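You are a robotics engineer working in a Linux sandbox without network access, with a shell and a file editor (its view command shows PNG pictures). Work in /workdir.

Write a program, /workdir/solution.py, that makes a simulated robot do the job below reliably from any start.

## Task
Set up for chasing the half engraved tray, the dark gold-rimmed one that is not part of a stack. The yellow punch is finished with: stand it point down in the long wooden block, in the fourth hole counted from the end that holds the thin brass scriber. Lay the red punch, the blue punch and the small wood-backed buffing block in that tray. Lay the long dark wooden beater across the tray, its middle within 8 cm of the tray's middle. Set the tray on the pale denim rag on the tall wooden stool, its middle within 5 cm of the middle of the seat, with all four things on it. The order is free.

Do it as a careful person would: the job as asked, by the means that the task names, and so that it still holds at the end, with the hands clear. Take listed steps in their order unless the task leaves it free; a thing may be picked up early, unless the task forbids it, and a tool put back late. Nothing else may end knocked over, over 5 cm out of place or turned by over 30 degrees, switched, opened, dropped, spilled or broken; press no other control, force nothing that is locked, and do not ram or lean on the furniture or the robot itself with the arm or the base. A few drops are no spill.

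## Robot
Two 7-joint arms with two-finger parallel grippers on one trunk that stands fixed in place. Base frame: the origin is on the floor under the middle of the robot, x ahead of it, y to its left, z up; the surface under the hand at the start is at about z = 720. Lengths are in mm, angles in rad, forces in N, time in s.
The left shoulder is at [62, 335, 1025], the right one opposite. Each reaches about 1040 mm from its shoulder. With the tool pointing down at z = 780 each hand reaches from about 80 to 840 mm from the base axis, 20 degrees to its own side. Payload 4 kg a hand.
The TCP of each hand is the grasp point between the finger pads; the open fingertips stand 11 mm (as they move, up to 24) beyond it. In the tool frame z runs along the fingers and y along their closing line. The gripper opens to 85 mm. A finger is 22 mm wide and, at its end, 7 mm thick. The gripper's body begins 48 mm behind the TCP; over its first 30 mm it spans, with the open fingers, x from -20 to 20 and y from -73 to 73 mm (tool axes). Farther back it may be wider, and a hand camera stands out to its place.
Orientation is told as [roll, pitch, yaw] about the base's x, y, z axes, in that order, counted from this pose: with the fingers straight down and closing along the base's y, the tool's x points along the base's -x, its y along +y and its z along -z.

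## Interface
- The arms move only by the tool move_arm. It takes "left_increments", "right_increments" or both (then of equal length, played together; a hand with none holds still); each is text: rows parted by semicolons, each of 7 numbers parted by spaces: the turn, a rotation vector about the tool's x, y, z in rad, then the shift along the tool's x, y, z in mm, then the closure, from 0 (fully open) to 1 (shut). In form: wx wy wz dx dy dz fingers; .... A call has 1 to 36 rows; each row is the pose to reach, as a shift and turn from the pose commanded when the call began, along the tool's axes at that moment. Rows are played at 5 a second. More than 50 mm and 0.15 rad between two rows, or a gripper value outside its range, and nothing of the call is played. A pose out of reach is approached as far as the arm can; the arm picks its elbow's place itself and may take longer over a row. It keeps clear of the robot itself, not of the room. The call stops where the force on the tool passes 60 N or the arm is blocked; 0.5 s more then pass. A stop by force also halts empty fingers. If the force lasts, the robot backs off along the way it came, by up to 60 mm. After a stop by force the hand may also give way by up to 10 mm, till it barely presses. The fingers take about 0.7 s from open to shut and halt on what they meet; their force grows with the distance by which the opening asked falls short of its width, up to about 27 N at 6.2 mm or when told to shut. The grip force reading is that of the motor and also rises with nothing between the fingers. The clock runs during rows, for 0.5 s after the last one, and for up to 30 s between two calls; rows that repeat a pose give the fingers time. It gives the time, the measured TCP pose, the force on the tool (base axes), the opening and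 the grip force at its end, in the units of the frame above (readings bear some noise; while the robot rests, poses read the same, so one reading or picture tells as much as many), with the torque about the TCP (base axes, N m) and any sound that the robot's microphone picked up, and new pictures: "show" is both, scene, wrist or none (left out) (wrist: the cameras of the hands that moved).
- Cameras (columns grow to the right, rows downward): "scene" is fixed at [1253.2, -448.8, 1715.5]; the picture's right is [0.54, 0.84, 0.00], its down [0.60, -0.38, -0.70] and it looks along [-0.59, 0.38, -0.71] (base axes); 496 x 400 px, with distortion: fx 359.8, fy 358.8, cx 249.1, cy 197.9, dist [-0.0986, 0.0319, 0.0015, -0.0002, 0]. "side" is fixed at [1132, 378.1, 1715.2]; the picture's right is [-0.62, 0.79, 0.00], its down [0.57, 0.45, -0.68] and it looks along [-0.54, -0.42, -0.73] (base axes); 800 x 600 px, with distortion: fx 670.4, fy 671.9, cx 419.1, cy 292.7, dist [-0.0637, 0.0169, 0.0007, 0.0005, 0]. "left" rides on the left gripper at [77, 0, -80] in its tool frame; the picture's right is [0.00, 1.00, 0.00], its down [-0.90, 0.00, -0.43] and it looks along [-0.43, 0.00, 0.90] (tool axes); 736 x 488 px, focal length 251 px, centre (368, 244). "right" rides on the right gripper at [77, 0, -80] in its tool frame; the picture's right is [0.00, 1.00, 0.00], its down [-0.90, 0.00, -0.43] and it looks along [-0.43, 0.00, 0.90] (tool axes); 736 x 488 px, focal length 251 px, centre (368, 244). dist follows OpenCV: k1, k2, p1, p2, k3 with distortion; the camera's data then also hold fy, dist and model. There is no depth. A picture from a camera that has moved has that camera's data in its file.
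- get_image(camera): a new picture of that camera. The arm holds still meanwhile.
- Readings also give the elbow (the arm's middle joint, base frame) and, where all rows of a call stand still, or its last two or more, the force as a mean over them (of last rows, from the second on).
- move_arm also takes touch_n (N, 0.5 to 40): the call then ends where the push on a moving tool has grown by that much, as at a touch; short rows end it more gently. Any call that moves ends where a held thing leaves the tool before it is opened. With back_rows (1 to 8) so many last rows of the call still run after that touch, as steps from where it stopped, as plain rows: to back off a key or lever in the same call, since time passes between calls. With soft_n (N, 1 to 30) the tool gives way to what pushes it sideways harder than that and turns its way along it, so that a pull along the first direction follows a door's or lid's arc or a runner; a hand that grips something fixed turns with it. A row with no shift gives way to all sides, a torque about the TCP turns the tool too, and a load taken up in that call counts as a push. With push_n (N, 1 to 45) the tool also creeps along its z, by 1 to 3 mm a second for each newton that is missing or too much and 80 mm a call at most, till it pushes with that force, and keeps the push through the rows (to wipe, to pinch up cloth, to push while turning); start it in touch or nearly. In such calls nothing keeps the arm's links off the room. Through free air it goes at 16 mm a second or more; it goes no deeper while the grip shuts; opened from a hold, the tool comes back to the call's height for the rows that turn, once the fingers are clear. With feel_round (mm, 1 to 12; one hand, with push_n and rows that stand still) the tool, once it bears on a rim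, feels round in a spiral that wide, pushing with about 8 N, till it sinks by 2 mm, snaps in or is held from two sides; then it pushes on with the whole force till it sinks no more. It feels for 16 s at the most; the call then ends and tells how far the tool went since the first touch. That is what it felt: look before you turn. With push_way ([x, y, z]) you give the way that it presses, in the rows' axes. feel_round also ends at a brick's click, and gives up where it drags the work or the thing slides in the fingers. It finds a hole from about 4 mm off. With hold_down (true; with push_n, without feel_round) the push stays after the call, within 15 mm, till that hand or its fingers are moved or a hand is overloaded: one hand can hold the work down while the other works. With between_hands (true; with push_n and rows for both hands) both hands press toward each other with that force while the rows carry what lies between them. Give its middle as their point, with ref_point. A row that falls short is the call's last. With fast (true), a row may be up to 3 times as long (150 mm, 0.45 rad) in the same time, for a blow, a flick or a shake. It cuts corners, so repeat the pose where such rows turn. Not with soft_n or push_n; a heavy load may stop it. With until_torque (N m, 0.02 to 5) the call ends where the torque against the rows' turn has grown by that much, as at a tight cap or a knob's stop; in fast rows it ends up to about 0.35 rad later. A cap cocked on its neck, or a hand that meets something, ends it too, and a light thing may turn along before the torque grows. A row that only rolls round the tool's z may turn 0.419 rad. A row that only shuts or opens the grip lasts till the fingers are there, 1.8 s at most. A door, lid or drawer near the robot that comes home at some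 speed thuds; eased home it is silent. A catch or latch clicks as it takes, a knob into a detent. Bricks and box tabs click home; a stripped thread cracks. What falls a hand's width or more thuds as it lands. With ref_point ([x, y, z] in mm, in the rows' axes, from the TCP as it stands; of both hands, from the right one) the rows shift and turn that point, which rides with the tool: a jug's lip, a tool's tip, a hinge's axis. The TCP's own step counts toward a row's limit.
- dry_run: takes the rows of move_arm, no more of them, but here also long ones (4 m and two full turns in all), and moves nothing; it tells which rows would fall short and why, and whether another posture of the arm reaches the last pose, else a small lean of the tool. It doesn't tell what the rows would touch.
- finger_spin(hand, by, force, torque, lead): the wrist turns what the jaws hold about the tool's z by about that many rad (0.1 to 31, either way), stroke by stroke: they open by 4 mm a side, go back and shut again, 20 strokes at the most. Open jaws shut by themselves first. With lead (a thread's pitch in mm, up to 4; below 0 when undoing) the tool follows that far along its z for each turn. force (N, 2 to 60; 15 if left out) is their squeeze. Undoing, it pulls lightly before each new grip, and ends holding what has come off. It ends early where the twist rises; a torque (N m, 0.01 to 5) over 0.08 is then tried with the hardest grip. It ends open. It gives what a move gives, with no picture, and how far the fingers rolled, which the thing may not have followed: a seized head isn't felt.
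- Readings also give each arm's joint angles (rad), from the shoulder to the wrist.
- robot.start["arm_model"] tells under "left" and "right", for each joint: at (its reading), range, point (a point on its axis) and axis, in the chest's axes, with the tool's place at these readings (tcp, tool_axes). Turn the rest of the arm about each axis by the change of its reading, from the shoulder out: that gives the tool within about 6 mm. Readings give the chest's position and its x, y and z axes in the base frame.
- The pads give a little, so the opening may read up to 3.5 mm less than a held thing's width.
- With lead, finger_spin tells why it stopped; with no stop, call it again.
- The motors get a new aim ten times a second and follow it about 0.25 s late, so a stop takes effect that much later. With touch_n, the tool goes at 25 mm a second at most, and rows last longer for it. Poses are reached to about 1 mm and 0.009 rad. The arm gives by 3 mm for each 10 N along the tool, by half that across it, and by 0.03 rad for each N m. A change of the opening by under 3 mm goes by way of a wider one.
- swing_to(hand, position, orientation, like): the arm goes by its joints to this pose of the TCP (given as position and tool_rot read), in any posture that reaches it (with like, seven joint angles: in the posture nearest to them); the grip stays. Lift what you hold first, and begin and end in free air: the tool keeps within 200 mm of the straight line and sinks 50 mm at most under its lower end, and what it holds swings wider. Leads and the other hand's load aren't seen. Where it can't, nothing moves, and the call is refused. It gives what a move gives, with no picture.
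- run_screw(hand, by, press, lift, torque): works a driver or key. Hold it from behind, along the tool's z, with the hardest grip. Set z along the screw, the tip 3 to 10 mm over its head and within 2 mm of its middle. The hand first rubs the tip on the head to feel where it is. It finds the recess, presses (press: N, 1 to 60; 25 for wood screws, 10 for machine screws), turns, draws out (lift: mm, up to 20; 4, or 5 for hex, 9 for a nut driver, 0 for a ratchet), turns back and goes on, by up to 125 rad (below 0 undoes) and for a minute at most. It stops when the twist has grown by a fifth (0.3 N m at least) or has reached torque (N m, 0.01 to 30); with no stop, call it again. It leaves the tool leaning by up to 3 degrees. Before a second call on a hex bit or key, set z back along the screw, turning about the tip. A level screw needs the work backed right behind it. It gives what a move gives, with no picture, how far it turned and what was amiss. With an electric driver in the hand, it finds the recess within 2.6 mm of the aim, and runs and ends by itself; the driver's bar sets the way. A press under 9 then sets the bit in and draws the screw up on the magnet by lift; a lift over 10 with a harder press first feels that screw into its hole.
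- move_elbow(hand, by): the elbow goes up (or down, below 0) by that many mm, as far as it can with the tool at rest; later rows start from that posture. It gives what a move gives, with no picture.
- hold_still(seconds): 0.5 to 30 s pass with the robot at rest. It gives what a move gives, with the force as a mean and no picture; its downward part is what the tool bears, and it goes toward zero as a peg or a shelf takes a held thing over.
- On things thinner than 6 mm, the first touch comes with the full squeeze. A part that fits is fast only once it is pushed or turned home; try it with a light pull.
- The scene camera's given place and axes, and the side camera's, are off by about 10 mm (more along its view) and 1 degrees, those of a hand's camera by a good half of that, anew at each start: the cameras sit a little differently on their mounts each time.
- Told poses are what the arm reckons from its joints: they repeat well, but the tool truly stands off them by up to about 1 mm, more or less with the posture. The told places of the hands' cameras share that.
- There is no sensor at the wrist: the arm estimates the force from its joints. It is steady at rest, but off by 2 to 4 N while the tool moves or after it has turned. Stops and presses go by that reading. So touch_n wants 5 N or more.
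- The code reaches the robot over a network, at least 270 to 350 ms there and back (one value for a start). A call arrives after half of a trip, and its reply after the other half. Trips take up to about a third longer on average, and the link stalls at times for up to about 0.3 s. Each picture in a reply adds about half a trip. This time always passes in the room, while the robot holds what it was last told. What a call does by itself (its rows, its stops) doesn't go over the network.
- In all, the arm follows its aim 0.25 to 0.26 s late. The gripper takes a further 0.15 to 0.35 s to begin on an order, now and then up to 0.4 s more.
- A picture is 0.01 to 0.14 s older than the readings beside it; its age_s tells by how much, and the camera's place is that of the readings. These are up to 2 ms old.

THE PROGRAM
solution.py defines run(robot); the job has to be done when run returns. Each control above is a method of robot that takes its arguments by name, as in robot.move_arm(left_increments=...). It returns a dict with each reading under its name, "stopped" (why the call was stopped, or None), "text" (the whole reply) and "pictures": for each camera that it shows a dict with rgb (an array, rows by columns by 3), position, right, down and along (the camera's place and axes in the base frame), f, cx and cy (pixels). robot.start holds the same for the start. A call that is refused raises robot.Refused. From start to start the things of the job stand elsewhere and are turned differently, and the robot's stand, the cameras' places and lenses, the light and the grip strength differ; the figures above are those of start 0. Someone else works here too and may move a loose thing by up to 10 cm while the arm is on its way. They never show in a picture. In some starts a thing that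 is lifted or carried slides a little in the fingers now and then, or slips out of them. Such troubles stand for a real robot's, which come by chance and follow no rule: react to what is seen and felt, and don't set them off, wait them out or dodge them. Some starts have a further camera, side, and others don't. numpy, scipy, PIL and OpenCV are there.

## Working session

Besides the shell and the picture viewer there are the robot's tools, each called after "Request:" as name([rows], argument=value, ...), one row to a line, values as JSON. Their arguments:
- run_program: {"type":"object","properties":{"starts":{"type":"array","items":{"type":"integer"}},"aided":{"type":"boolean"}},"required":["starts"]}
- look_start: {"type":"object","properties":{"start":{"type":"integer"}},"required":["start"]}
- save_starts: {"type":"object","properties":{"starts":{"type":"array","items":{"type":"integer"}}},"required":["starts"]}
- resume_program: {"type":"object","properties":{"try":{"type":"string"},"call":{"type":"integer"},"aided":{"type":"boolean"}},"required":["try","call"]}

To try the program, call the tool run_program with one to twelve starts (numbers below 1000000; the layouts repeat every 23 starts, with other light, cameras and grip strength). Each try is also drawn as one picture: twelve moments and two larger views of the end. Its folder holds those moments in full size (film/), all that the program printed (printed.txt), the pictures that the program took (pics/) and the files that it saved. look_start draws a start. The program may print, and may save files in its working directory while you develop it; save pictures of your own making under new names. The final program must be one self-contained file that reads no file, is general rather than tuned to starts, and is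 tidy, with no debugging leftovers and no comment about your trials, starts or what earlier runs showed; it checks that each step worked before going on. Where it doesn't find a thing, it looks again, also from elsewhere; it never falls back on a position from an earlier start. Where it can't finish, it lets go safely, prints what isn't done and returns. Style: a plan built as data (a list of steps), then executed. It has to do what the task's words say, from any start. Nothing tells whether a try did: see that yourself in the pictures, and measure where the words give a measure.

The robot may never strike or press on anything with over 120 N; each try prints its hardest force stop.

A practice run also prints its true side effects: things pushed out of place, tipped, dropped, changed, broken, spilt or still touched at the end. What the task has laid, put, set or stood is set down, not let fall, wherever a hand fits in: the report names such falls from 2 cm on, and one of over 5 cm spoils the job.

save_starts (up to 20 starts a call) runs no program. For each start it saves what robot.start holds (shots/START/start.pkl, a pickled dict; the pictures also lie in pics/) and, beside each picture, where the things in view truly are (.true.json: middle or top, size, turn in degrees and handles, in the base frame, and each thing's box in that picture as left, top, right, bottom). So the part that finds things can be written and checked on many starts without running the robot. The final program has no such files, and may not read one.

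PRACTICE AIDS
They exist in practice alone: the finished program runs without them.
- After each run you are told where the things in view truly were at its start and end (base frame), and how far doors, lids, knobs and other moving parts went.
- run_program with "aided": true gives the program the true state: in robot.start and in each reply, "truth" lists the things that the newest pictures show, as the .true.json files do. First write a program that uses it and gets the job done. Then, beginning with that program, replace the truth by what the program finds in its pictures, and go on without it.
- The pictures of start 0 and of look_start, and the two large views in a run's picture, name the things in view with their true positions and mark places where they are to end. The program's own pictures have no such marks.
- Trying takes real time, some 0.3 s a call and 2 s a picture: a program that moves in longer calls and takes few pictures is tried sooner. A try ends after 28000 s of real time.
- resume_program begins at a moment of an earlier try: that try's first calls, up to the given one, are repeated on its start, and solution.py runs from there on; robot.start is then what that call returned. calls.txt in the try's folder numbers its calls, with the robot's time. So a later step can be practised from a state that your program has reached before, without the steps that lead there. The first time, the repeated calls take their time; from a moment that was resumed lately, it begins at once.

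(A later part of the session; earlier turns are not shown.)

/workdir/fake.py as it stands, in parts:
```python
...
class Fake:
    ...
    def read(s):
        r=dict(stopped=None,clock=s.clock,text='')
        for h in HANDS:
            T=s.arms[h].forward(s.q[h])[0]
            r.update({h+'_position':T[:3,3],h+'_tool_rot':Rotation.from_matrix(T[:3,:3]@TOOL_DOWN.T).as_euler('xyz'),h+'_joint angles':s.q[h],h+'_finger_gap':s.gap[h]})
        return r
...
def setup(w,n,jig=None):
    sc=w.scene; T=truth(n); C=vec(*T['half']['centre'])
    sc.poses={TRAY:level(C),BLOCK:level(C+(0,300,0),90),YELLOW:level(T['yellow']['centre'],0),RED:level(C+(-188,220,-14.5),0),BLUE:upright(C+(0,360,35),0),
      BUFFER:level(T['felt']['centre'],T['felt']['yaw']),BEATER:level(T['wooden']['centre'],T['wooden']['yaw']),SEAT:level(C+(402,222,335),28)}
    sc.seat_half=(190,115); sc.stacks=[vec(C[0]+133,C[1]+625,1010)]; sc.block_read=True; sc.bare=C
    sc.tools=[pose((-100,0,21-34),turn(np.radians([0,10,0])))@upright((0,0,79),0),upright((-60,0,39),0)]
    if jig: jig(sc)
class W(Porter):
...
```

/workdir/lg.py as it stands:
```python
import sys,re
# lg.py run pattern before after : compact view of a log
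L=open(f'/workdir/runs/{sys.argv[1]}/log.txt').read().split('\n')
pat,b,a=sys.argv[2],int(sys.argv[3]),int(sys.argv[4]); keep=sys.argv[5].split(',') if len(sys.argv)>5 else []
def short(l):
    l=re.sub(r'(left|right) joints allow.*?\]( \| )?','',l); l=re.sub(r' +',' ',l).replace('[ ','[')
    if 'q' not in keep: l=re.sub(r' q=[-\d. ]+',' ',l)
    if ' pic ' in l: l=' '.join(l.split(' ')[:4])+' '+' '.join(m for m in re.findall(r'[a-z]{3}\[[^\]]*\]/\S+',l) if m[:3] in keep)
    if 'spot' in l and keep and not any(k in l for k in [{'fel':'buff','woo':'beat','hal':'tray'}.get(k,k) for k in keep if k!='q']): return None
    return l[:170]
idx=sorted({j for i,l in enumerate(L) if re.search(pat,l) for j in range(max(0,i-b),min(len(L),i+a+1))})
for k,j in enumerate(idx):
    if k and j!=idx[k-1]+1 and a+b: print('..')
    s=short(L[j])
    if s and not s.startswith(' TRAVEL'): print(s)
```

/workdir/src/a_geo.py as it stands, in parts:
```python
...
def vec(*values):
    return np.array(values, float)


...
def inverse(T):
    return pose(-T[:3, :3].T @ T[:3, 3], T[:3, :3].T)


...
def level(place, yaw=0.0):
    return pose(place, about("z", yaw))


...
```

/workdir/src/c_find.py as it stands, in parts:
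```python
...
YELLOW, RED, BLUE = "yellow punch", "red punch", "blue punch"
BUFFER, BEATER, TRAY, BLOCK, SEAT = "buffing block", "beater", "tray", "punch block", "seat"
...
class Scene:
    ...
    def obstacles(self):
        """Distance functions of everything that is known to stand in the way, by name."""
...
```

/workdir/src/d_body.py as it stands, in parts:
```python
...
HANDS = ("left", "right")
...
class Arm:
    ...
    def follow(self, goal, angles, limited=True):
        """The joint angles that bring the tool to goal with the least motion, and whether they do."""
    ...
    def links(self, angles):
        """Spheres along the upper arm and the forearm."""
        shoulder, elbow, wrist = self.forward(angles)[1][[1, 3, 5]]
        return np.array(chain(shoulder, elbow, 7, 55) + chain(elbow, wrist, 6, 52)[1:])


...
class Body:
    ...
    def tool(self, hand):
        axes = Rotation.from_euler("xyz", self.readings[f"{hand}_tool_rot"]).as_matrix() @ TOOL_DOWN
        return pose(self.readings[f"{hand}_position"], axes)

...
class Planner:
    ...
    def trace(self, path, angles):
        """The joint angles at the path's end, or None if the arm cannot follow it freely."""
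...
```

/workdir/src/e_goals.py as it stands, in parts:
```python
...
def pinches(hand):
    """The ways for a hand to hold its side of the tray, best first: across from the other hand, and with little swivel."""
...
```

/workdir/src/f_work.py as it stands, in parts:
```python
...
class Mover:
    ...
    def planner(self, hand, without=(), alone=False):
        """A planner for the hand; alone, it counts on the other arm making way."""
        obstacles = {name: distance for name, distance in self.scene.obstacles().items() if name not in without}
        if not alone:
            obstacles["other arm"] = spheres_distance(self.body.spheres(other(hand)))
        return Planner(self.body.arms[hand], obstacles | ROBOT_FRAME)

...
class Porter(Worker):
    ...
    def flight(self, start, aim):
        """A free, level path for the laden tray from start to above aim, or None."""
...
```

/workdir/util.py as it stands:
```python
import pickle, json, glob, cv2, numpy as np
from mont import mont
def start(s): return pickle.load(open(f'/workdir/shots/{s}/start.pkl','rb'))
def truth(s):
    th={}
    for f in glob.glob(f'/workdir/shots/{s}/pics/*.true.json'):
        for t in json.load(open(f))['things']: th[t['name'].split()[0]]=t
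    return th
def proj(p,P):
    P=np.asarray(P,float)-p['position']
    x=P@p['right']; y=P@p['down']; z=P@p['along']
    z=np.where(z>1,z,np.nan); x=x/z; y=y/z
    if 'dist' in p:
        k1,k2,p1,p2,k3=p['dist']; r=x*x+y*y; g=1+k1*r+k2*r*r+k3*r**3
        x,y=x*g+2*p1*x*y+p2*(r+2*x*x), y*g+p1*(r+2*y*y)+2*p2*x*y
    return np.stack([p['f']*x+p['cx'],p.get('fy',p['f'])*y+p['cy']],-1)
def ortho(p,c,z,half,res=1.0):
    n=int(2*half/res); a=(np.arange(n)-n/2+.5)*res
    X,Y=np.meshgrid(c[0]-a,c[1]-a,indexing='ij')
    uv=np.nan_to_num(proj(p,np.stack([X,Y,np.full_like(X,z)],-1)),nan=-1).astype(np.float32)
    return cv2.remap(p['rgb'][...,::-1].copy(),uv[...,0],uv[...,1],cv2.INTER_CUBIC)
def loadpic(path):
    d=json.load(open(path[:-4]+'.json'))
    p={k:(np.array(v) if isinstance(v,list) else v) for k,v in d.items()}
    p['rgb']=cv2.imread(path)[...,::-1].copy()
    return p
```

Request:
run_program(starts=[0,1,3,13], aided=true)

```text
start 0: the program ran to its end; ended at 416 s after 161 calls; force stops 0; side effects: none; picture: runs/015_start0/film.png
truly, at the start (base frame, mm): yellow dot punch middle [502.0, -100.0, 737.0], turned -90.0 degrees; third hole from the left in the punch block top [530.0, 220.0, 728.0], turned -90.0 degrees; red scale punch middle [342.0, 120.0, 726.0], turned 0.0 degrees; half engraved tray middle [530.0, -100.0, 741.0], turned -90.0 degrees; blue ring punch middle [530.0, 260.0, 776.0], turned -90.0 degrees; felt buffing block middle [299.0, 220.0, 737.0], turned 85.0 degrees; wooden beater middle [564.0, -487.0, 735.0], turned 177.0 degrees; seat of the work stool top [945.0, 132.0, 1076.0], turned -90.0 degrees
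truly, at the end (base frame, mm): yellow dot punch middle [530.0, 223.0, 774.0], turned 33.0 degrees; third hole from the left in the punch block top [532.0, 218.0, 728.0], turned -91.0 degrees; red scale punch middle [927.0, 77.0, 1092.0], turned -11.0 degrees; half engraved tray middle [938.0, 123.0, 1096.0], turned -90.0 degrees; blue ring punch middle [922.0, 36.0, 1093.0], turned 79.0 degrees; felt buffing block middle [951.0, 193.0, 1103.0], turned -11.0 degrees; wooden beater middle [940.0, 125.0, 1130.0], turned 168.0 degrees; seat of the work stool top [945.0, 132.0, 1076.0], turned -90.0 degrees; knotted plastic bag middle [384.0, 495.0, 740.0]; plain tray middle [672.0, 537.0, 952.0], turned 36.0 degrees; plain tray middle [677.0, 550.0, 974.0], turned -162.0 degrees; plain tray middle [675.0, 544.0, 963.0], turned -72.0 degrees; plain tray middle [670.0, 535.0, 941.0], turned -90.0 degrees; plain tray middle [667.0, 533.0, 930.0], turned 36.0 degrees; plain tray middle [667.0, 530.0, 918.0], turned 72.0 degrees; plain tray middle [666.0, 531.0, 907.0], turned 144.0 degrees
Setback: the red punch is no longer in the left hand.
Setback: the buffing block is not where it was seen before.
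Setback: the yellow punch is not where it was seen before.
Setback: the yellow punch is not where it was seen before.
Done.

start 1: the program ran to its end; ended at 586 s after 203 calls; force stops 0; side effects: none; picture: runs/015_start1/film.png
truly, at the start (base frame, mm): yellow dot punch middle [502.0, 0.0, 737.0], turned -90.0 degrees; third hole from the left in the punch block top [530.0, 320.0, 728.0], turned -90.0 degrees; red scale punch middle [342.0, 220.0, 726.0], turned 0.0 degrees; half engraved tray middle [530.0, 0.0, 741.0], turned -90.0 degrees; blue ring punch middle [530.0, 360.0, 776.0], turned -90.0 degrees; felt buffing block middle [426.0, 317.0, 737.0], turned -124.0 degrees; wooden beater middle [728.0, -406.0, 735.0], turned -12.0 degrees; seat of the work stool top [945.0, 232.0, 1076.0], turned -90.0 degrees
truly, at the end (base frame, mm): yellow dot punch middle [533.0, 323.0, 776.0], turned 30.0 degrees; third hole from the left in the punch block top [530.0, 320.0, 728.0], turned -90.0 degrees; red scale punch middle [530.0, -40.0, 737.0], turned 0.0 degrees; half engraved tray middle [530.0, 3.0, 741.0], turned -89.0 degrees; blue ring punch middle [527.0, -82.0, 737.0], turned 91.0 degrees; felt buffing block middle [526.0, 74.0, 748.0], turned -179.0 degrees; wooden beater middle [528.0, 4.0, 774.0], turned 1.0 degrees; seat of the work stool top [945.0, 232.0, 1076.0], turned -90.0 degrees; knotted plastic bag middle [384.0, 595.0, 740.0]; green star punch middle [352.0, -520.0, 726.0], turned -90.0 degrees; white line punch middle [527.0, 240.0, 776.0], turned -90.0 degrees; brass scriber middle [530.0, 211.0, 786.0], turned -90.0 degrees; plain tray middle [672.0, 637.0, 952.0], turned 36.0 degrees; plain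 tray middle [670.0, 635.0, 941.0], turned -90.0 degrees; plain tray middle [675.0, 644.0, 963.0], turned -72.0 degrees; plain tray middle [677.0, 650.0, 974.0], turned -162.0 degrees
truly, parts that move: cooler handle turns from 0 (shut) to 126 (open) degrees: -0 at the start, -0 to -0 on the way, -0 at the end
Setback: the red punch is no longer in the left hand.
Setback: an arm could not follow the tray from the posture that it is in.
Setback: the tray is not where it was seen before.
Setback: an arm could not follow the tray from the posture that it is in.
Setback: the tray is not where it was seen before.
Setback: the tray is not where it was seen before.
Setback: the tray is not where it was seen before.
Setback: an arm could not follow the tray from the posture that it is in.
Setback: the tray is not where it was seen before.
Setback: the tray is not where it was seen before.
Setback: the tray is not where it was seen before.
Setback: the tray is not where it was seen before.
Setback: the tray is not where it was seen before.
Not done: the tray was not seen to stand on the middle of the seat.

start 3: the program ran to its end; ended at 434 s after 161 calls; force stops 0; side effects: none; picture: runs/015_start3/film.png
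truly, at the start (base frame, mm): yellow dot punch middle [502.0, -50.0, 737.0], turned -90.0 degrees; third hole from the left in the punch block top [530.0, 270.0, 728.0], turned -90.0 degrees; red scale punch middle [342.0, 170.0, 726.0], turned 0.0 degrees; half engraved tray middle [530.0, -50.0, 741.0], turned -90.0 degrees; blue ring punch middle [530.0, 310.0, 776.0], turned -90.0 degrees; felt buffing block middle [362.0, 267.0, 737.0], turned -140.0 degrees; wooden beater middle [545.0, -393.0, 735.0], turned -165.0 degrees; seat of the work stool top [945.0, 182.0, 1076.0], turned -90.0 degrees
truly, at the end (base frame, mm): yellow dot punch middle [534.0, 265.0, 774.0], turned -157.0 degrees; third hole from the left in the punch block top [530.0, 270.0, 728.0], turned -90.0 degrees; red scale punch middle [934.0, 124.0, 1092.0], turned -3.0 degrees; half engraved tray middle [939.0, 168.0, 1096.0], turned -89.0 degrees; blue ring punch middle [926.0, 81.0, 1093.0], turned 85.0 degrees; felt buffing block middle [940.0, 240.0, 1103.0], turned 176.0 degrees; wooden beater middle [937.0, 169.0, 1130.0], turned 175.0 degrees; seat of the work stool top [945.0, 182.0, 1076.0], turned -90.0 degrees; knotted plastic bag middle [384.0, 545.0, 740.0]; plain tray middle [672.0, 587.0, 952.0], turned 36.0 degrees; plain tray middle [675.0, 594.0, 963.0], turned -72.0 degrees; plain tray middle [677.0, 600.0, 974.0], turned -162.0 degrees; plain tray middle [670.0, 585.0, 941.0], turned -90.0 degrees; plain tray middle [667.0, 583.0, 930.0], turned 36.0 degrees; green star punch middle [352.0, -570.0, 726.0], turned -90.0 degrees; plain tray middle [667.0, 580.0, 918.0], turned 72.0 degrees
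Setback: the yellow punch is no longer in the left hand.
Setback: the yellow punch is no longer in the left hand.
Setback: the beater is no longer in the right hand.
Done.

start 13: the program ran to its end; ended at 700 s after 283 calls; force stops 0; side effects: none; picture: runs/015_start13/film.png
truly, at the start (base frame, mm): yellow dot punch middle [452.0, 0.0, 737.0], turned -90.0 degrees; third hole from the left in the punch block top [480.0, 320.0, 728.0], turned -90.0 degrees; red scale punch middle [292.0, 220.0, 726.0], turned 0.0 degrees; half engraved tray middle [480.0, 0.0, 741.0], turned -90.0 degrees; blue ring punch middle [480.0, 360.0, 776.0], turned -90.0 degrees; felt buffing block middle [345.0, 303.0, 737.0], turned 124.0 degrees; wooden beater middle [335.0, -343.0, 735.0], turned -154.0 degrees; seat of the work stool top [895.0, 232.0, 1076.0], turned -90.0 degrees
truly, at the end (base frame, mm): yellow dot punch middle [478.0, 323.0, 775.0], turned 29.0 degrees; third hole from the left in the punch block top [480.0, 320.0, 728.0], turned -90.0 degrees; red scale punch middle [477.0, -42.0, 737.0], turned 0.0 degrees; half engraved tray middle [476.0, 7.0, 741.0], turned -90.0 degrees; blue ring punch middle [476.0, -82.0, 737.0], turned 90.0 degrees; felt buffing block middle [475.0, 78.0, 748.0], turned 0.0 degrees; wooden beater middle [480.0, 6.0, 775.0], turned -180.0 degrees; seat of the work stool top [895.0, 232.0, 1076.0], turned -90.0 degrees; plain tray middle [622.0, 637.0, 952.0], turned 36.0 degrees; plain tray middle [625.0, 644.0, 963.0], turned -72.0 degrees; plain tray middle [620.0, 635.0, 941.0], turned -90.0 degrees; plain tray middle [627.0, 650.0, 974.0], turned -162.0 degrees; plain tray middle [617.0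, 633.0, 930.0], turned 36.0 degrees; knotted plastic bag middle [334.0, 595.0, 740.0]; plain tray middle [617.0, 630.0, 918.0], turned 72.0 degrees; green star punch middle [302.0, -520.0, 726.0], turned -90.0 degrees
Setback: an arm could not follow the tray from the posture that it is in.
Setback: no hand can bring the buffing block to its place.
Setback: an arm could not follow the tray from the posture that it is in.
Setback: an arm could not follow the tray from the posture that it is in.
Setback: an arm could not follow the tray from the posture that it is in.
Setback: an arm could not follow the tray from the posture that it is in.
Setback: an arm could not follow the tray from the posture that it is in.
Setback: an arm could not follow the tray from the posture that it is in.
Setback: an arm could not follow the tray from the posture that it is in.
Setback: an arm could not follow the tray from the posture that it is in.
Setback: an arm could not follow the tray from the posture that it is in.
Setback: an arm could not follow the tray from the posture that it is in.
Setback: an arm could not follow the tray from the posture that it is in.
Not done: the buffing block was not seen to lie in the tray.
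Not done: the tray was not seen to stand on the middle of the seat.
```

```bash
cd /workdir; for s in 1 13; do python lg.py 015_start$s 'CARRYPLAN' 0 17 q,hal | cut -c1-135 | head -36; echo; done; grep -h "spot tray" runs/015_start1/log.txt | tail -32 | awk '{print $3,$4}' | tr '\n' ' '
```

```text
 CARRYPLAN (array([923.3, 222.3, 1098. ]), '0', ['side118/sk-0/sw12', 'side-94/sk-30/sw12'])
 #115 move t=316 l n=22 p=[437.1 170.9 873. ] F=[2.4 -0.2 1. ] gap=22.2 gf=0 q=-0.21 0.60 0.02 2.45 -1.76 0.91 1.45 
 #116 pic left hal[530. 0. 741.]/-90.0/0
 spot tray ok 0.29 [523.5 4.6 743.8] 0 err=[-6.5 4.6 2.8] yaw 0
 #117 move t=318 l n=5 p=[432.6 175.9 786.7] F=[2.3 -2.1 2.4] gap=22.2 gf=0 q=-0.20 0.92 0.06 2.45 -1.95 1.04 1.81 
 #118 move t=322 l n=11 touch p=[452.2 138.3 756.1] F=[-0.6 1.3 -2.2] gap=22.2 gf=0 q=-0.08 1.01 0.02 2.39 -2.11 1.06 1.84 
 #119 move t=324 l n=1 p=[453.3 136.9 756.9] F=[1.4 -2.7 1.9] gap=2.7 gf=33 q=-0.07 1.00 0.02 2.38 -2.12 1.04 1.83 
 CLOSE tray True tool-grasp [1.2 -1.9 1.1] z [37.4 -69.7 -61.1]
 #120 move t=327 r n=12 p=[489.3 -185.2 868. ] F=[-5.2 -3.5 1.9] gap=22.2 gf=0 q=-0.08 0.72 0.19 2.46 -2.02 1.15 1.90 
 #121 pic right hal[530. 0. 741.]/-90.0/0
 spot tray ok 0.38 [527.2 0.9 743.8] 0 err=[-2.8 0.9 2.8] yaw 0
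 #122 move t=330 r n=5 p=[488.8 -185.4 782.6] F=[-4.7 -2.2 1.6] gap=22.2 gf=0 q=-0.08 1.03 0.18 2.43 -2.14 1.32 2.13 
 #123 move t=333 r n=11 touch p=[516.5 -150.4 756.4] F=[1.5 -1.1 -1.2] gap=22.2 gf=0 q=0.01 1.09 0.12 2.33 -2.27 1.28 2.09 
 #124 move t=335 r n=1 p=[516.3 -151.5 755.6] F=[1.7 -2.4 -0.9] gap=3.9 gf=35 q=0.03 1.07 0.12 2.33 -2.29 1.26 2.08 
..
 CARRYPLAN (array([923.3, 222.3, 1098. ]), '0', ['side110/sk10/sw12', 'side-94/sk-30/sw12'])
 #130 move t=355 l n=24 p=[433.3 347.3 872.1] F=[-3.8 2.6 -3.9] gap=21.8 gf=0 q=-0.58 0.30 -0.42 2.35 -0.51 0.18 2.48 
 #131 move t=358 l n=10 p=[453. 179.1 872.5] F=[-5.4 2.4 -3.3] gap=21.8 gf=0 q=-0.94 0.97 -1.06 2.43 0.34 -0.26 2.66 
 #132 pic left hal[530. 1. 741.]/-90.0/0
 spot tray MISSING 0.14 
SETBACK the tray is not where it was seen before
STEP blue punch cpu=43
 #133 move t=364 l n=24 p=[500.9 19.9 958.7] F=[-1.2 1.2 -4.1] gap=85.0 gf=0 q=0.55 0.37 -0.08 1.81 0.04 0.53 -0.02 
 #134 pic left hal[530. 1. 741.]/-90.0/0
 spot tray ok 0.54 [526.7 2.6 743.8] 0 err=[-3.3 1.6 2.8] yaw 0
STEP tray cpu=45
 CARRYPLAN (array([923.3, 222.3, 1098. ]), '0', ['side110/sk10/sw12', 'side-94/sk-30/sw12'])
 #135 move t=374 l n=23 p=[451.4 181.1 870.9] F=[-4.6 0.6 -1.5] gap=21.8 gf=0 q=-0.82 0.82 -0.82 2.43 0.95 -0.40 2.02 
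 #136 pic left hal[530. 1. 741.]/-90.0/0
 spot tray ok 0.15 [529.1 13.2 743.8] 0 err=[-0.9 12.2 2.8] yaw 0
 #137 move t=377 l n=5 p=[455.4 191.1 786.2] F=[-5.6 0.8 -1.8] gap=21.8 gf=0 q=-0.68 1.05 -0.55 2.40 0.91 -0.60 2.28 
 #138 move t=380 l n=11 touch p=[477.7 157.1 755.8] F=[2.2 2.9 -0.7] gap=21.8 gf=0 q=-0.52 1.13 -0.51 2.35 0.76 -0.68 2.36 
 #139 move t=382 l n=1 p=[478.7 154.6 759.6] F=[1.9 -0.9 5.8] gap=4.3 gf=35 q=-0.51 1.12 -0.51 2.35 0.75 -0.68 2.36 
 CLOSE tray True tool-grasp [1.6 -1.5 3.8] z [44. -67.5 -59.2]
 #140 move t=385 r n=12 p=[486.4 -183.2 867.4] F=[2.1 0.5 -2.1] gap=21.8 gf=0 q=-0.12 0.71 0.13 2.47 -2.04 1.11 1.92 
 #141 pic right hal[530. 2. 741.]/-89.0/0

 CARRYPLAN (array([885.6, 218.8, 1097. ]), '0', ['side110/sk-0/sw18', 'side-94/sk-20/sw12'])
 #101 move t=295 l n=24 p=[414.7 163.1 1123.2] F=[2.2 1.3 -2.5] gap=22.3 gf=0 q=0.86 -0.23 0.81 2.08 -0.71 0.87 2.89 
 #102 move t=298 l n=10 p=[408. 183. 869.9] F=[2.1 2.4 -0.9] gap=22.3 gf=0 q=2.01 -1.06 1.96 2.44 0.27 0.05 2.82 
 #103 pic left hal[480. 0. 741.]/-90.0/0
 spot tray ok 0.25 [480.5 7.2 741.9] 0 err=[0.5 7.2 0.9] yaw 0
 #104 move t=302 l n=5 p=[415.7 188.4 785.3] F=[1.4 2.6 -1.7] gap=22.3 gf=0 q=2.12 -1.23 2.25 2.41 0.70 -0.13 2.64 
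 #105 move t=305 l n=11 touch p=[428.7 150.4 754.1] F=[0. 0. -1.1] gap=22.3 gf=0 q=2.30 -1.28 2.36 2.37 0.67 -0.28 2.65 
 #106 move t=306 l n=1 p=[428.9 148.7 756.1] F=[3. -2.3 3.5] gap=3.9 gf=23 q=2.32 -1.26 2.36 2.37 0.65 -0.29 2.65 
 CLOSE tray True tool-grasp [0.4 -1.3 2.2] z [27.1 -74.8 -60.6]
 #107 move t=309 r n=11 p=[445.9 -190.1 868. ] F=[-0.2 -0.4 -0.6] gap=22.1 gf=0 q=0.15 0.73 0.64 2.44 -1.68 1.36 1.68 
 #108 pic right hal[480. 0. 741.]/-90.0/0
 spot tray ok 0.40 [477.1 0.1 741.9] 0 err=[-2.9 0.1 0.9] yaw 0
 #109 move t=312 r n=5 p=[446.9 -189. 782.6] F=[0.2 -2. -0.8] gap=22.1 gf=0 q=0.09 1.04 0.53 2.41 -1.85 1.47 1.94 
..
 CARRYPLAN (array([885.6, 218.8, 1097. ]), '0', ['side118/sk-10/sw18', 'side-94/sk-20/sw12'])
 #117 move t=334 l n=1 p=[394.3 175.2 869.5] F=[0.7 -0.7 -0.4] gap=22.1 gf=0 q=2.00 -1.10 1.93 2.44 0.58 0.11 2.43 
 #118 pic left hal[480. 0. 741.]/-90.0/0
 spot tray ok 0.25 [478.1 3.1 741.9] 0 err=[-1.9 3.1 0.9] yaw 0
 #119 move t=336 l n=5 p=[396.3 177.4 784.5] F=[0.5 0.7 0.3] gap=22.1 gf=0 q=2.11 -1.27 2.23 2.41 0.74 -0.07 2.53 
 #120 move t=339 l n=11 touch p=[406.1 137.1 753.9] F=[0.4 -0.4 -0.9] gap=22.1 gf=0 q=2.31 -1.31 2.35 2.38 0.65 -0.25 2.60 
 #121 move t=341 l n=1 p=[406.7 136.5 755.3] F=[0.8 -2.9 3. ] gap=2.8 gf=22 q=2.32 -1.29 2.35 2.38 0.63 -0.25 2.59 
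 CLOSE tray True tool-grasp [-0. -0.8 1.4] z [21.3 -76.8 -60.3]
 #122 move t=344 r n=11 p=[446.1 -189.2 867.9] F=[-0.5 0.6 0. ] gap=22.1 gf=0 q=0.11 0.72 0.58 2.43 -1.68 1.33 1.70 
 #123 pic right hal[480. 1. 741.]/-90.0/0
 spot tray ok 0.40 [476.9 0.6 741.9] 0 err=[-3.1 -0.4 0.9] yaw 0
 #124 move t=347 r n=5 p=[445.7 -188.8 783.7] F=[0.4 1.4 -1.1] gap=22.1 gf=0 q=0.06 1.02 0.49 2.42 -1.86 1.43 1.94 
 #125 move t=350 r n=11 touch p=[465.8 -151.4 753.5] F=[0.3 -1.8 1.5] gap=22.1 gf=0 q=0.15 1.10 0.41 2.35 -2.02 1.41 1.92 
 #126 move t=351 r n=1 p=[466.3 -150. 754.3] F=[1.3 0.4 4.1] gap=3.9 gf=23 q=0.17 1.08 0.41 2.36 -2.03 1.39 1.89 
..
 CARRYPLAN (array([885.6, 218.8, 1097. ]), '0', ['side118/sk-10/sw18', 'side-94/sk-20/sw12'])
 #132 move t=366 l n=1 p=[394.6 175.4 869.8] F=[-0.1 -1.1 -0.7] gap=22.1 gf=0 q=2.00 -1.11 1.93 2.44 0.59 0.10 2.42 
 #133 pic left hal[479. 1. 741.]/-90.0/0
 spot tray ok 0.24 [478.8 4. 741.9] 0 err=[-0.2 3. 0.9] yaw 0
 #134 move t=369 l n=5 p=[395.7 177.1 784.1] F=[-0.4 -1.2 -1.2] gap=22.1 gf=0 q=2.11 -1.27 2.24 2.41 0.75 -0.07 2.52 
 #135 move t=372 l n=11 touch p=[407.6 138.5 754.1] F=[-0.5 -0.4 -0.3] gap=22.1 gf=0 q=2.30 -1.31 2.34 2.38 0.67 -0.24 2.58 
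 #136 move t=374 l n=1 p=[408. 138. 755.5] F=[2.5 -4.5 3.2] gap=2.8 gf=21 q=2.32 -1.29 2.34 2.38 0.65 -0.23 2.57 

ok 0.25 ok 0.37 ok 0.58 ok 0.60 ok 0.53 ok 0.58 ok 0.45 ok 0.49 ok 0.29 ok 0.38 MISSING 0.14 ok 0.54 ok 0.15 ok 0.41 MISSING 0.15 ok 0.54 MISSING 0.14 ok 0.53 MISSING 0.15 ok 0.53 ok 0.15 ok 0.40 MISSING 0.14 ok 0.53 MISSING 0.14 ok 0.53 MISSING 0.15 ok 0.54 MISSING 0.14 ok 0.52 MISSING 0.14 ok 0.53 
```

```bash
cd /workdir; grep -h -A1 "CARRYPLAN" runs/015_start1/log.txt >/dev/null; for s in 1 13; do grep -h "TRAVEL" runs/015_start$s/log.txt | awk '{printf "%s ", $3}'; echo; done; grep -l dry_run *.py; cat > t10.py <<'E'
import fake; from fake import *
def test(n,C,seat,ql,qr,sw):
    r=Fake(n); r.q['left']=vec(*ql); r.q['right']=vec(*qr); r.start=dict(r.start,**r.read())
    w=W(r); setup(w,n); w.scene.poses[TRAY]=level(C)
    for k in (YELLOW,RED,BLUE,BUFFER,BEATER): del w.scene.poses[k]
    start=level(C); fl=w.flight(start,level(seat))
    for h,(side,sk,s) in zip(HANDS,sw):
        T=inverse(start)@w.body.tool(h)
        p=min((p for p in pinches(h) if abs(np.degrees(np.linalg.norm(p.swivel))-s)<1),key=lambda p:np.linalg.norm(p.grip.tool[:3,:3]-T[:3,:3])+np.linalg.norm(p.grip.tool[:3,3]-T[:3,3])/100)
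        path=p.path(fl,T)[1:]; pl=w.planner(h,[TRAY],alone=True); q=r.q[h]; print(h,pl.trace(path,q))
        for i,T in enumerate(path):
            q0=q; q,ok=pl.arm.follow(T,q); Lk=pl.arm.links(q)[2:]
            if i%8==0 or not ok or np.abs(q-q0).max()>0.3: print('  ',i,ok,q,np.linalg.norm(T[:3,3]-310*T[:3,2]-pl.arm.shoulder).round(),{n:round(v) for n,f in pl.obstacles.items() if (v:=(f(Lk[:,:3])-Lk[:,3]).min())<(80 if n=='table' else 20)})
test(1,(527.2,0.9,743.8),(923.3,222.3,1098),(-0.07,1.00,0.02,2.38,-2.12,1.04,1.83),(0.03,1.07,0.12,2.33,-2.29,1.26,2.08),((118,0,12),(94,30,12)))
test(13,(476.9,0.6,741.9),(885.6,218.8,1097),(2.32,-1.29,2.35,2.38,0.63,-0.25,2.59),(0.17,1.08,0.41,2.36,-2.03,1.39,1.89),((118,0,18),(94,30,12)))
E
python t10.py
```

```text
0.05 0.03 0.03 0.09 0.19 0.02 0.04 0.02 0.01 0.02 0.01 0.01 0.06 0.33 0.02 0.02 0.16 0.01 0.01 0.02 0.01 0.01 0.02 0.01 0.36 0.02 0.03 0.02 0.07 0.06 0.03 0.27 0.01 0.03 0.02 0.04 0.01 0.02 0.02 0.09 0.02 0.05 0.01 0.07 0.03 0.01 0.00 0.01 0.02 0.03 0.06 0.02 0.11 0.01 0.01 0.01 
0.05 0.03 0.03 0.09 0.26 0.05 0.05 0.03 0.02 0.02 0.01 0.01 0.07 0.03 0.03 0.01 0.02 0.03 0.01 0.03 0.05 0.03 0.01 0.03 0.05 0.12 0.04 0.08 0.01 0.06 0.06 0.01 0.04 0.07 0.01 0.04 0.06 0.00 0.05 0.05 0.01 0.04 0.05 0.00 0.02 0.06 0.00 0.02 0.01 0.01 0.02 0.01 0.01 0.28 0.02 0.00 0.11 0.10 0.01 0.11 0.01 0.09 
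left None
   0 True [-0.07  0.98  0.02  2.38 -2.11  1.03  1.82] 286.0 {}
   8 True [-0.1   0.67 -0.03  2.39 -1.94  0.87  1.5 ] 284.0 {}
   16 True [-0.14  0.26 -0.08  2.22 -1.41  0.79  0.71] 337.0 {}
   24 True [-0.11  0.05 -0.05  1.9  -1.02  0.99  0.09] 433.0 {}
   32 True [-0.18  0.26  0.02  1.59 -0.98  1.09  0.07] 518.0 {}
   40 True [-0.24  0.53  0.06  1.19 -0.96  1.19  0.01] 610.0 {}
   48 True [-0.3   0.9   0.12  0.5  -0.95  1.37 -0.22] 710.0 {}
   49 False [-0.3   0.97  0.18  0.35 -1.    1.42 -0.27] 723.0 {}
right None
   0 True [ 0.03  1.05  0.12  2.34 -2.29  1.25  2.07] 303.0 {}
   8 True [ 0.03  0.75  0.12  2.37 -2.18  1.07  1.86] 293.0 {}
   16 True [-0.    0.33  0.07  2.23 -1.79  0.78  1.26] 335.0 {}
   24 True [ 0.02  0.1   0.08  1.94 -1.25  0.79  0.52] 424.0 {}
   32 True [ 0.16  0.3   0.03  1.64 -1.18  0.62  0.31] 507.0 {}
   40 True [ 0.33  0.58  0.12  1.22 -1.03  0.55  0.02] 605.0 {}
   48 True [ 0.43  0.98  0.38  0.47 -0.86  0.73 -0.48] 715.0 {}
   49 False [ 0.45  1.05  0.59  0.35 -1.03  0.78 -0.53] 729.0 {}
left [ 2.54 -1.08  1.73  0.5   0.46  1.36  2.59]
   0 True [ 2.32 -1.28  2.34  2.38  0.63 -0.24  2.58] 293.0 {}
   8 True [ 2.21 -1.08  2.07  2.41  0.53 -0.06  2.44] 288.0 {}
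   16 True [ 2.   -0.9   1.57  2.27  0.33  0.33  2.28] 333.0 {}
   24 True [ 1.88 -0.78  1.26  1.98  0.17  0.7   2.19] 420.0 {}
   32 True [ 1.99 -0.81  1.39  1.67  0.23  0.89  2.26] 505.0 {}
   40 True [ 2.17 -0.92  1.57  1.3   0.33  1.04  2.37] 593.0 {}
   48 True [ 2.43 -1.04  1.7   0.74  0.43  1.26  2.53] 688.0 {}
right None
   0 True [ 0.17  1.06  0.41  2.36 -2.02  1.38  1.88] 295.0 {}
   8 True [ 0.21  0.77  0.48  2.39 -1.87  1.25  1.65] 289.0 {}
   16 True [ 0.3   0.34  0.55  2.25 -1.52  1.05  1.1 ] 332.0 {}
   24 True [ 0.39  0.09  0.57  1.97 -1.16  1.05  0.5 ] 417.0 {}
   32 True [ 0.46  0.25  0.52  1.68 -1.19  0.99  0.3 ] 499.0 {}
   40 True [ 0.49  0.53  0.51  1.29 -1.24  0.92  0.11] 592.0 {}
   48 True [ 0.46  0.89  0.58  0.64 -1.19  0.96 -0.28] 699.0 {}
   50 False [ 0.42  1.03  0.71  0.35 -1.26  1.01 -0.46] 727.0 {}
```

```bash
cd /workdir; python lg.py 015_start13 'STEP buffing' 14 3 fel | tail -20 | cut -c1-135; echo; python lg.py 015_start0 'STEP|SETBACK|INSERT|SURVEY|MISSING|spot yellow' 0 0 | cut -c1-120;  echo; python lg.py 015_start3 'STEP|SETBACK|INSERT|SURVEY|MISSING|spot yellow' 0 0 | cut -c1-120
```

```text
 #67 move t=199 l n=22 p=[456.3 -24.2 933.2] F=[-0.2 -2.2 1.4] gap=85.1 gf=0 
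 #68 pic left fel[345. 303. 737.]/124.0/0
STEP buffing block cpu=27
 #69 move t=206 l n=24 p=[361.3 291.3 886.4] F=[0.2 -1.7 0.5] gap=69.2 gf=0 
 #70 move t=208 l n=2 p=[344.9 302.4 885.1] F=[-1.3 -2. 0.5] gap=69.2 gf=0 
..
 #108 pic right fel[479. 72. 748.]/0.0/0
 #109 move t=312 r n=5 p=[446.9 -189. 782.6] F=[0.2 -2. -0.8] gap=22.1 gf=0 
 #110 move t=315 r n=11 touch p=[466.6 -150.2 754.6] F=[-0.7 0.3 -0.8] gap=22.1 gf=0 
 #111 move t=317 r n=1 p=[466.4 -150.2 754.3] F=[0. 1.5 -0.4] gap=3.9 gf=23 
 CLOSE tray True tool-grasp [-0.1 1.4 0.4] z [39.1 71.5 -57.9]
 #112 move t=318 r n=1 p=[466.9 -151.1 754.9] F=[-1.3 1.1 -0.5] gap=22.1 gf=0 
 #113 move t=321 r n=10 p=[445.2 -188.8 869.1] F=[-0.3 0.5 -1.3] gap=22.1 gf=0 
 #114 move t=323 l n=1 p=[428.6 149.3 756.6] F=[-1.2 0.2 -1.3] gap=22.1 gf=0 
 #115 move t=327 l n=10 p=[414. 189.5 870.5] F=[1.5 0.3 -1.3] gap=22.1 gf=0 
SETBACK an arm could not follow the tray from the posture that it is in
STEP buffing block cpu=37
SETBACK no hand can bring the buffing block to its place
STEP tray cpu=37
 #116 move t=331 r n=14 p=[350.2 -430.8 1099.8] F=[0. 1.9 0.5] gap=22.1 gf=0 

 spot yellow ok 0.78 [503. -99. 736.3] -1 
 spot yellow ok 1.10 [501.3 -101. 736.3] -1 err=[-0.7 -1. -0.7] yaw 0
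 spot yellow ok 1.10 [501.8 -101.7 736.3] -1 err=[-0.2 -1.7 -0.7] yaw 0
SURVEY table 719.2 seat [935.3 123.4 1074.5] [193. 113.3] stacks [array([667.3, 538.7, 1000.8])] tools 2 mounts [array([
STEP blue punch cpu=14
 spot yellow ok 1.10 [505.4 -98.1 736.7] 0 err=[3.4 1.9 -0.3] yaw 0
 spot yellow ok 1.06 [502.1 -99.3 736.7] -0 err=[0.1 0.7 -0.3] yaw 0
STEP yellow punch cpu=17
 spot yellow ok 1.04 [504.8 -98.8 736.7] -2 err=[2.8 1.2 -0.3] yaw 0
 spot block MISSING 0.16 
 INSERT True [-2.4 -1.1 14.2]
 spot yellow ok 0.58 [530. 222.7 775.1] standing err=[-0. -0.3 1.1] yaw 0
STEP red punch cpu=34
SETBACK the red punch is no longer in the left hand
STEP red punch cpu=36
STEP buffing block cpu=39
 spot yellow ok 0.48 [541.5 218. 767.7] -175 err=[11.5 -5. -6.3] yaw 0
SETBACK the buffing block is not where it was seen before
STEP yellow punch cpu=40
 spot yellow ok 0.76 [532. 224.4 774.8] standing err=[2. 1.4 0.8] yaw 0
SETBACK the yellow punch is not where it was seen before
STEP buffing block cpu=41
 spot yellow ok 0.47 [542.5 217.6 767.7] -174 err=[12.5 -5.4 -6.3] yaw 0
STEP yellow punch cpu=45
 spot yellow ok 0.46 [531.1 224.6 774.9] standing err=[1.1 1.6 0.9] yaw 0
SETBACK the yellow punch is not where it was seen before
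STEP beater cpu=47
STEP tray cpu=50

 spot yellow ok 0.76 [500.6 -49.9 738.5] -1 
 spot yellow ok 1.08 [499.3 -52.1 738.5] 1 err=[-2.7 -2.1 1.5] yaw 0
 spot yellow ok 1.08 [499.4 -52.9 738.5] 1 err=[-2.6 -2.9 1.5] yaw 0
SURVEY table 721.5 seat [932.5 167.4 1072.5] [197.4 114.4] stacks [array([659.8, 572.5, 1010. ])] tools 2 mounts [array(
STEP blue punch cpu=13
 spot yellow ok 1.11 [501.4 -49.4 739. ] 0 err=[-0.6 0.6 2. ] yaw 0
 spot yellow ok 1.07 [499.3 -50.6 739. ] 0 err=[-2.7 -0.6 2. ] yaw 0
STEP yellow punch cpu=16
 spot yellow ok 1.03 [501.7 -48.8 739. ] -2 err=[-0.3 1.2 2. ] yaw 0
SETBACK the yellow punch is no longer in the left hand
STEP yellow punch cpu=19
 spot yellow ok 1.09 [495.7 -71.3 739. ] 2 err=[-3.3 -0.3 2. ] yaw 0
 spot yellow ok 1.09 [495.6 -71.4 739. ] 2 err=[-3.4 -0.4 2. ] yaw 0
 spot yellow ok 1.02 [498. -69.7 739. ] 1 err=[-1. 1.3 2. ] yaw 0
SETBACK the yellow punch is no longer in the left hand
STEP yellow punch cpu=25
 spot yellow ok 1.02 [491.1 41.2 740.1] 34 err=[-2.9 -0.8 2.1] yaw 0
 spot yellow ok 1.02 [491.3 41.3 740.1] 34 err=[-2.7 -0.7 2.1] yaw 0
 spot yellow ok 1.00 [492.1 43.5 740.6] 38 err=[-1.9 1.5 2.6] yaw 0
 spot block MISSING 0.23 
 INSERT True [1.8 1.7 -1. ]
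 spot yellow ok 0.55 [525.8 265.9 777.2] standing err=[-8.2 0.9 3.2] yaw 0
STEP red punch cpu=33
STEP buffing block cpu=35
 spot yellow ok 0.64 [529.1 264.8 777. ] standing err=[-4.9 -0.2 3. ] yaw 0
STEP beater cpu=38
SETBACK the beater is no longer in the right hand
STEP beater cpu=40
STEP tray cpu=46
```

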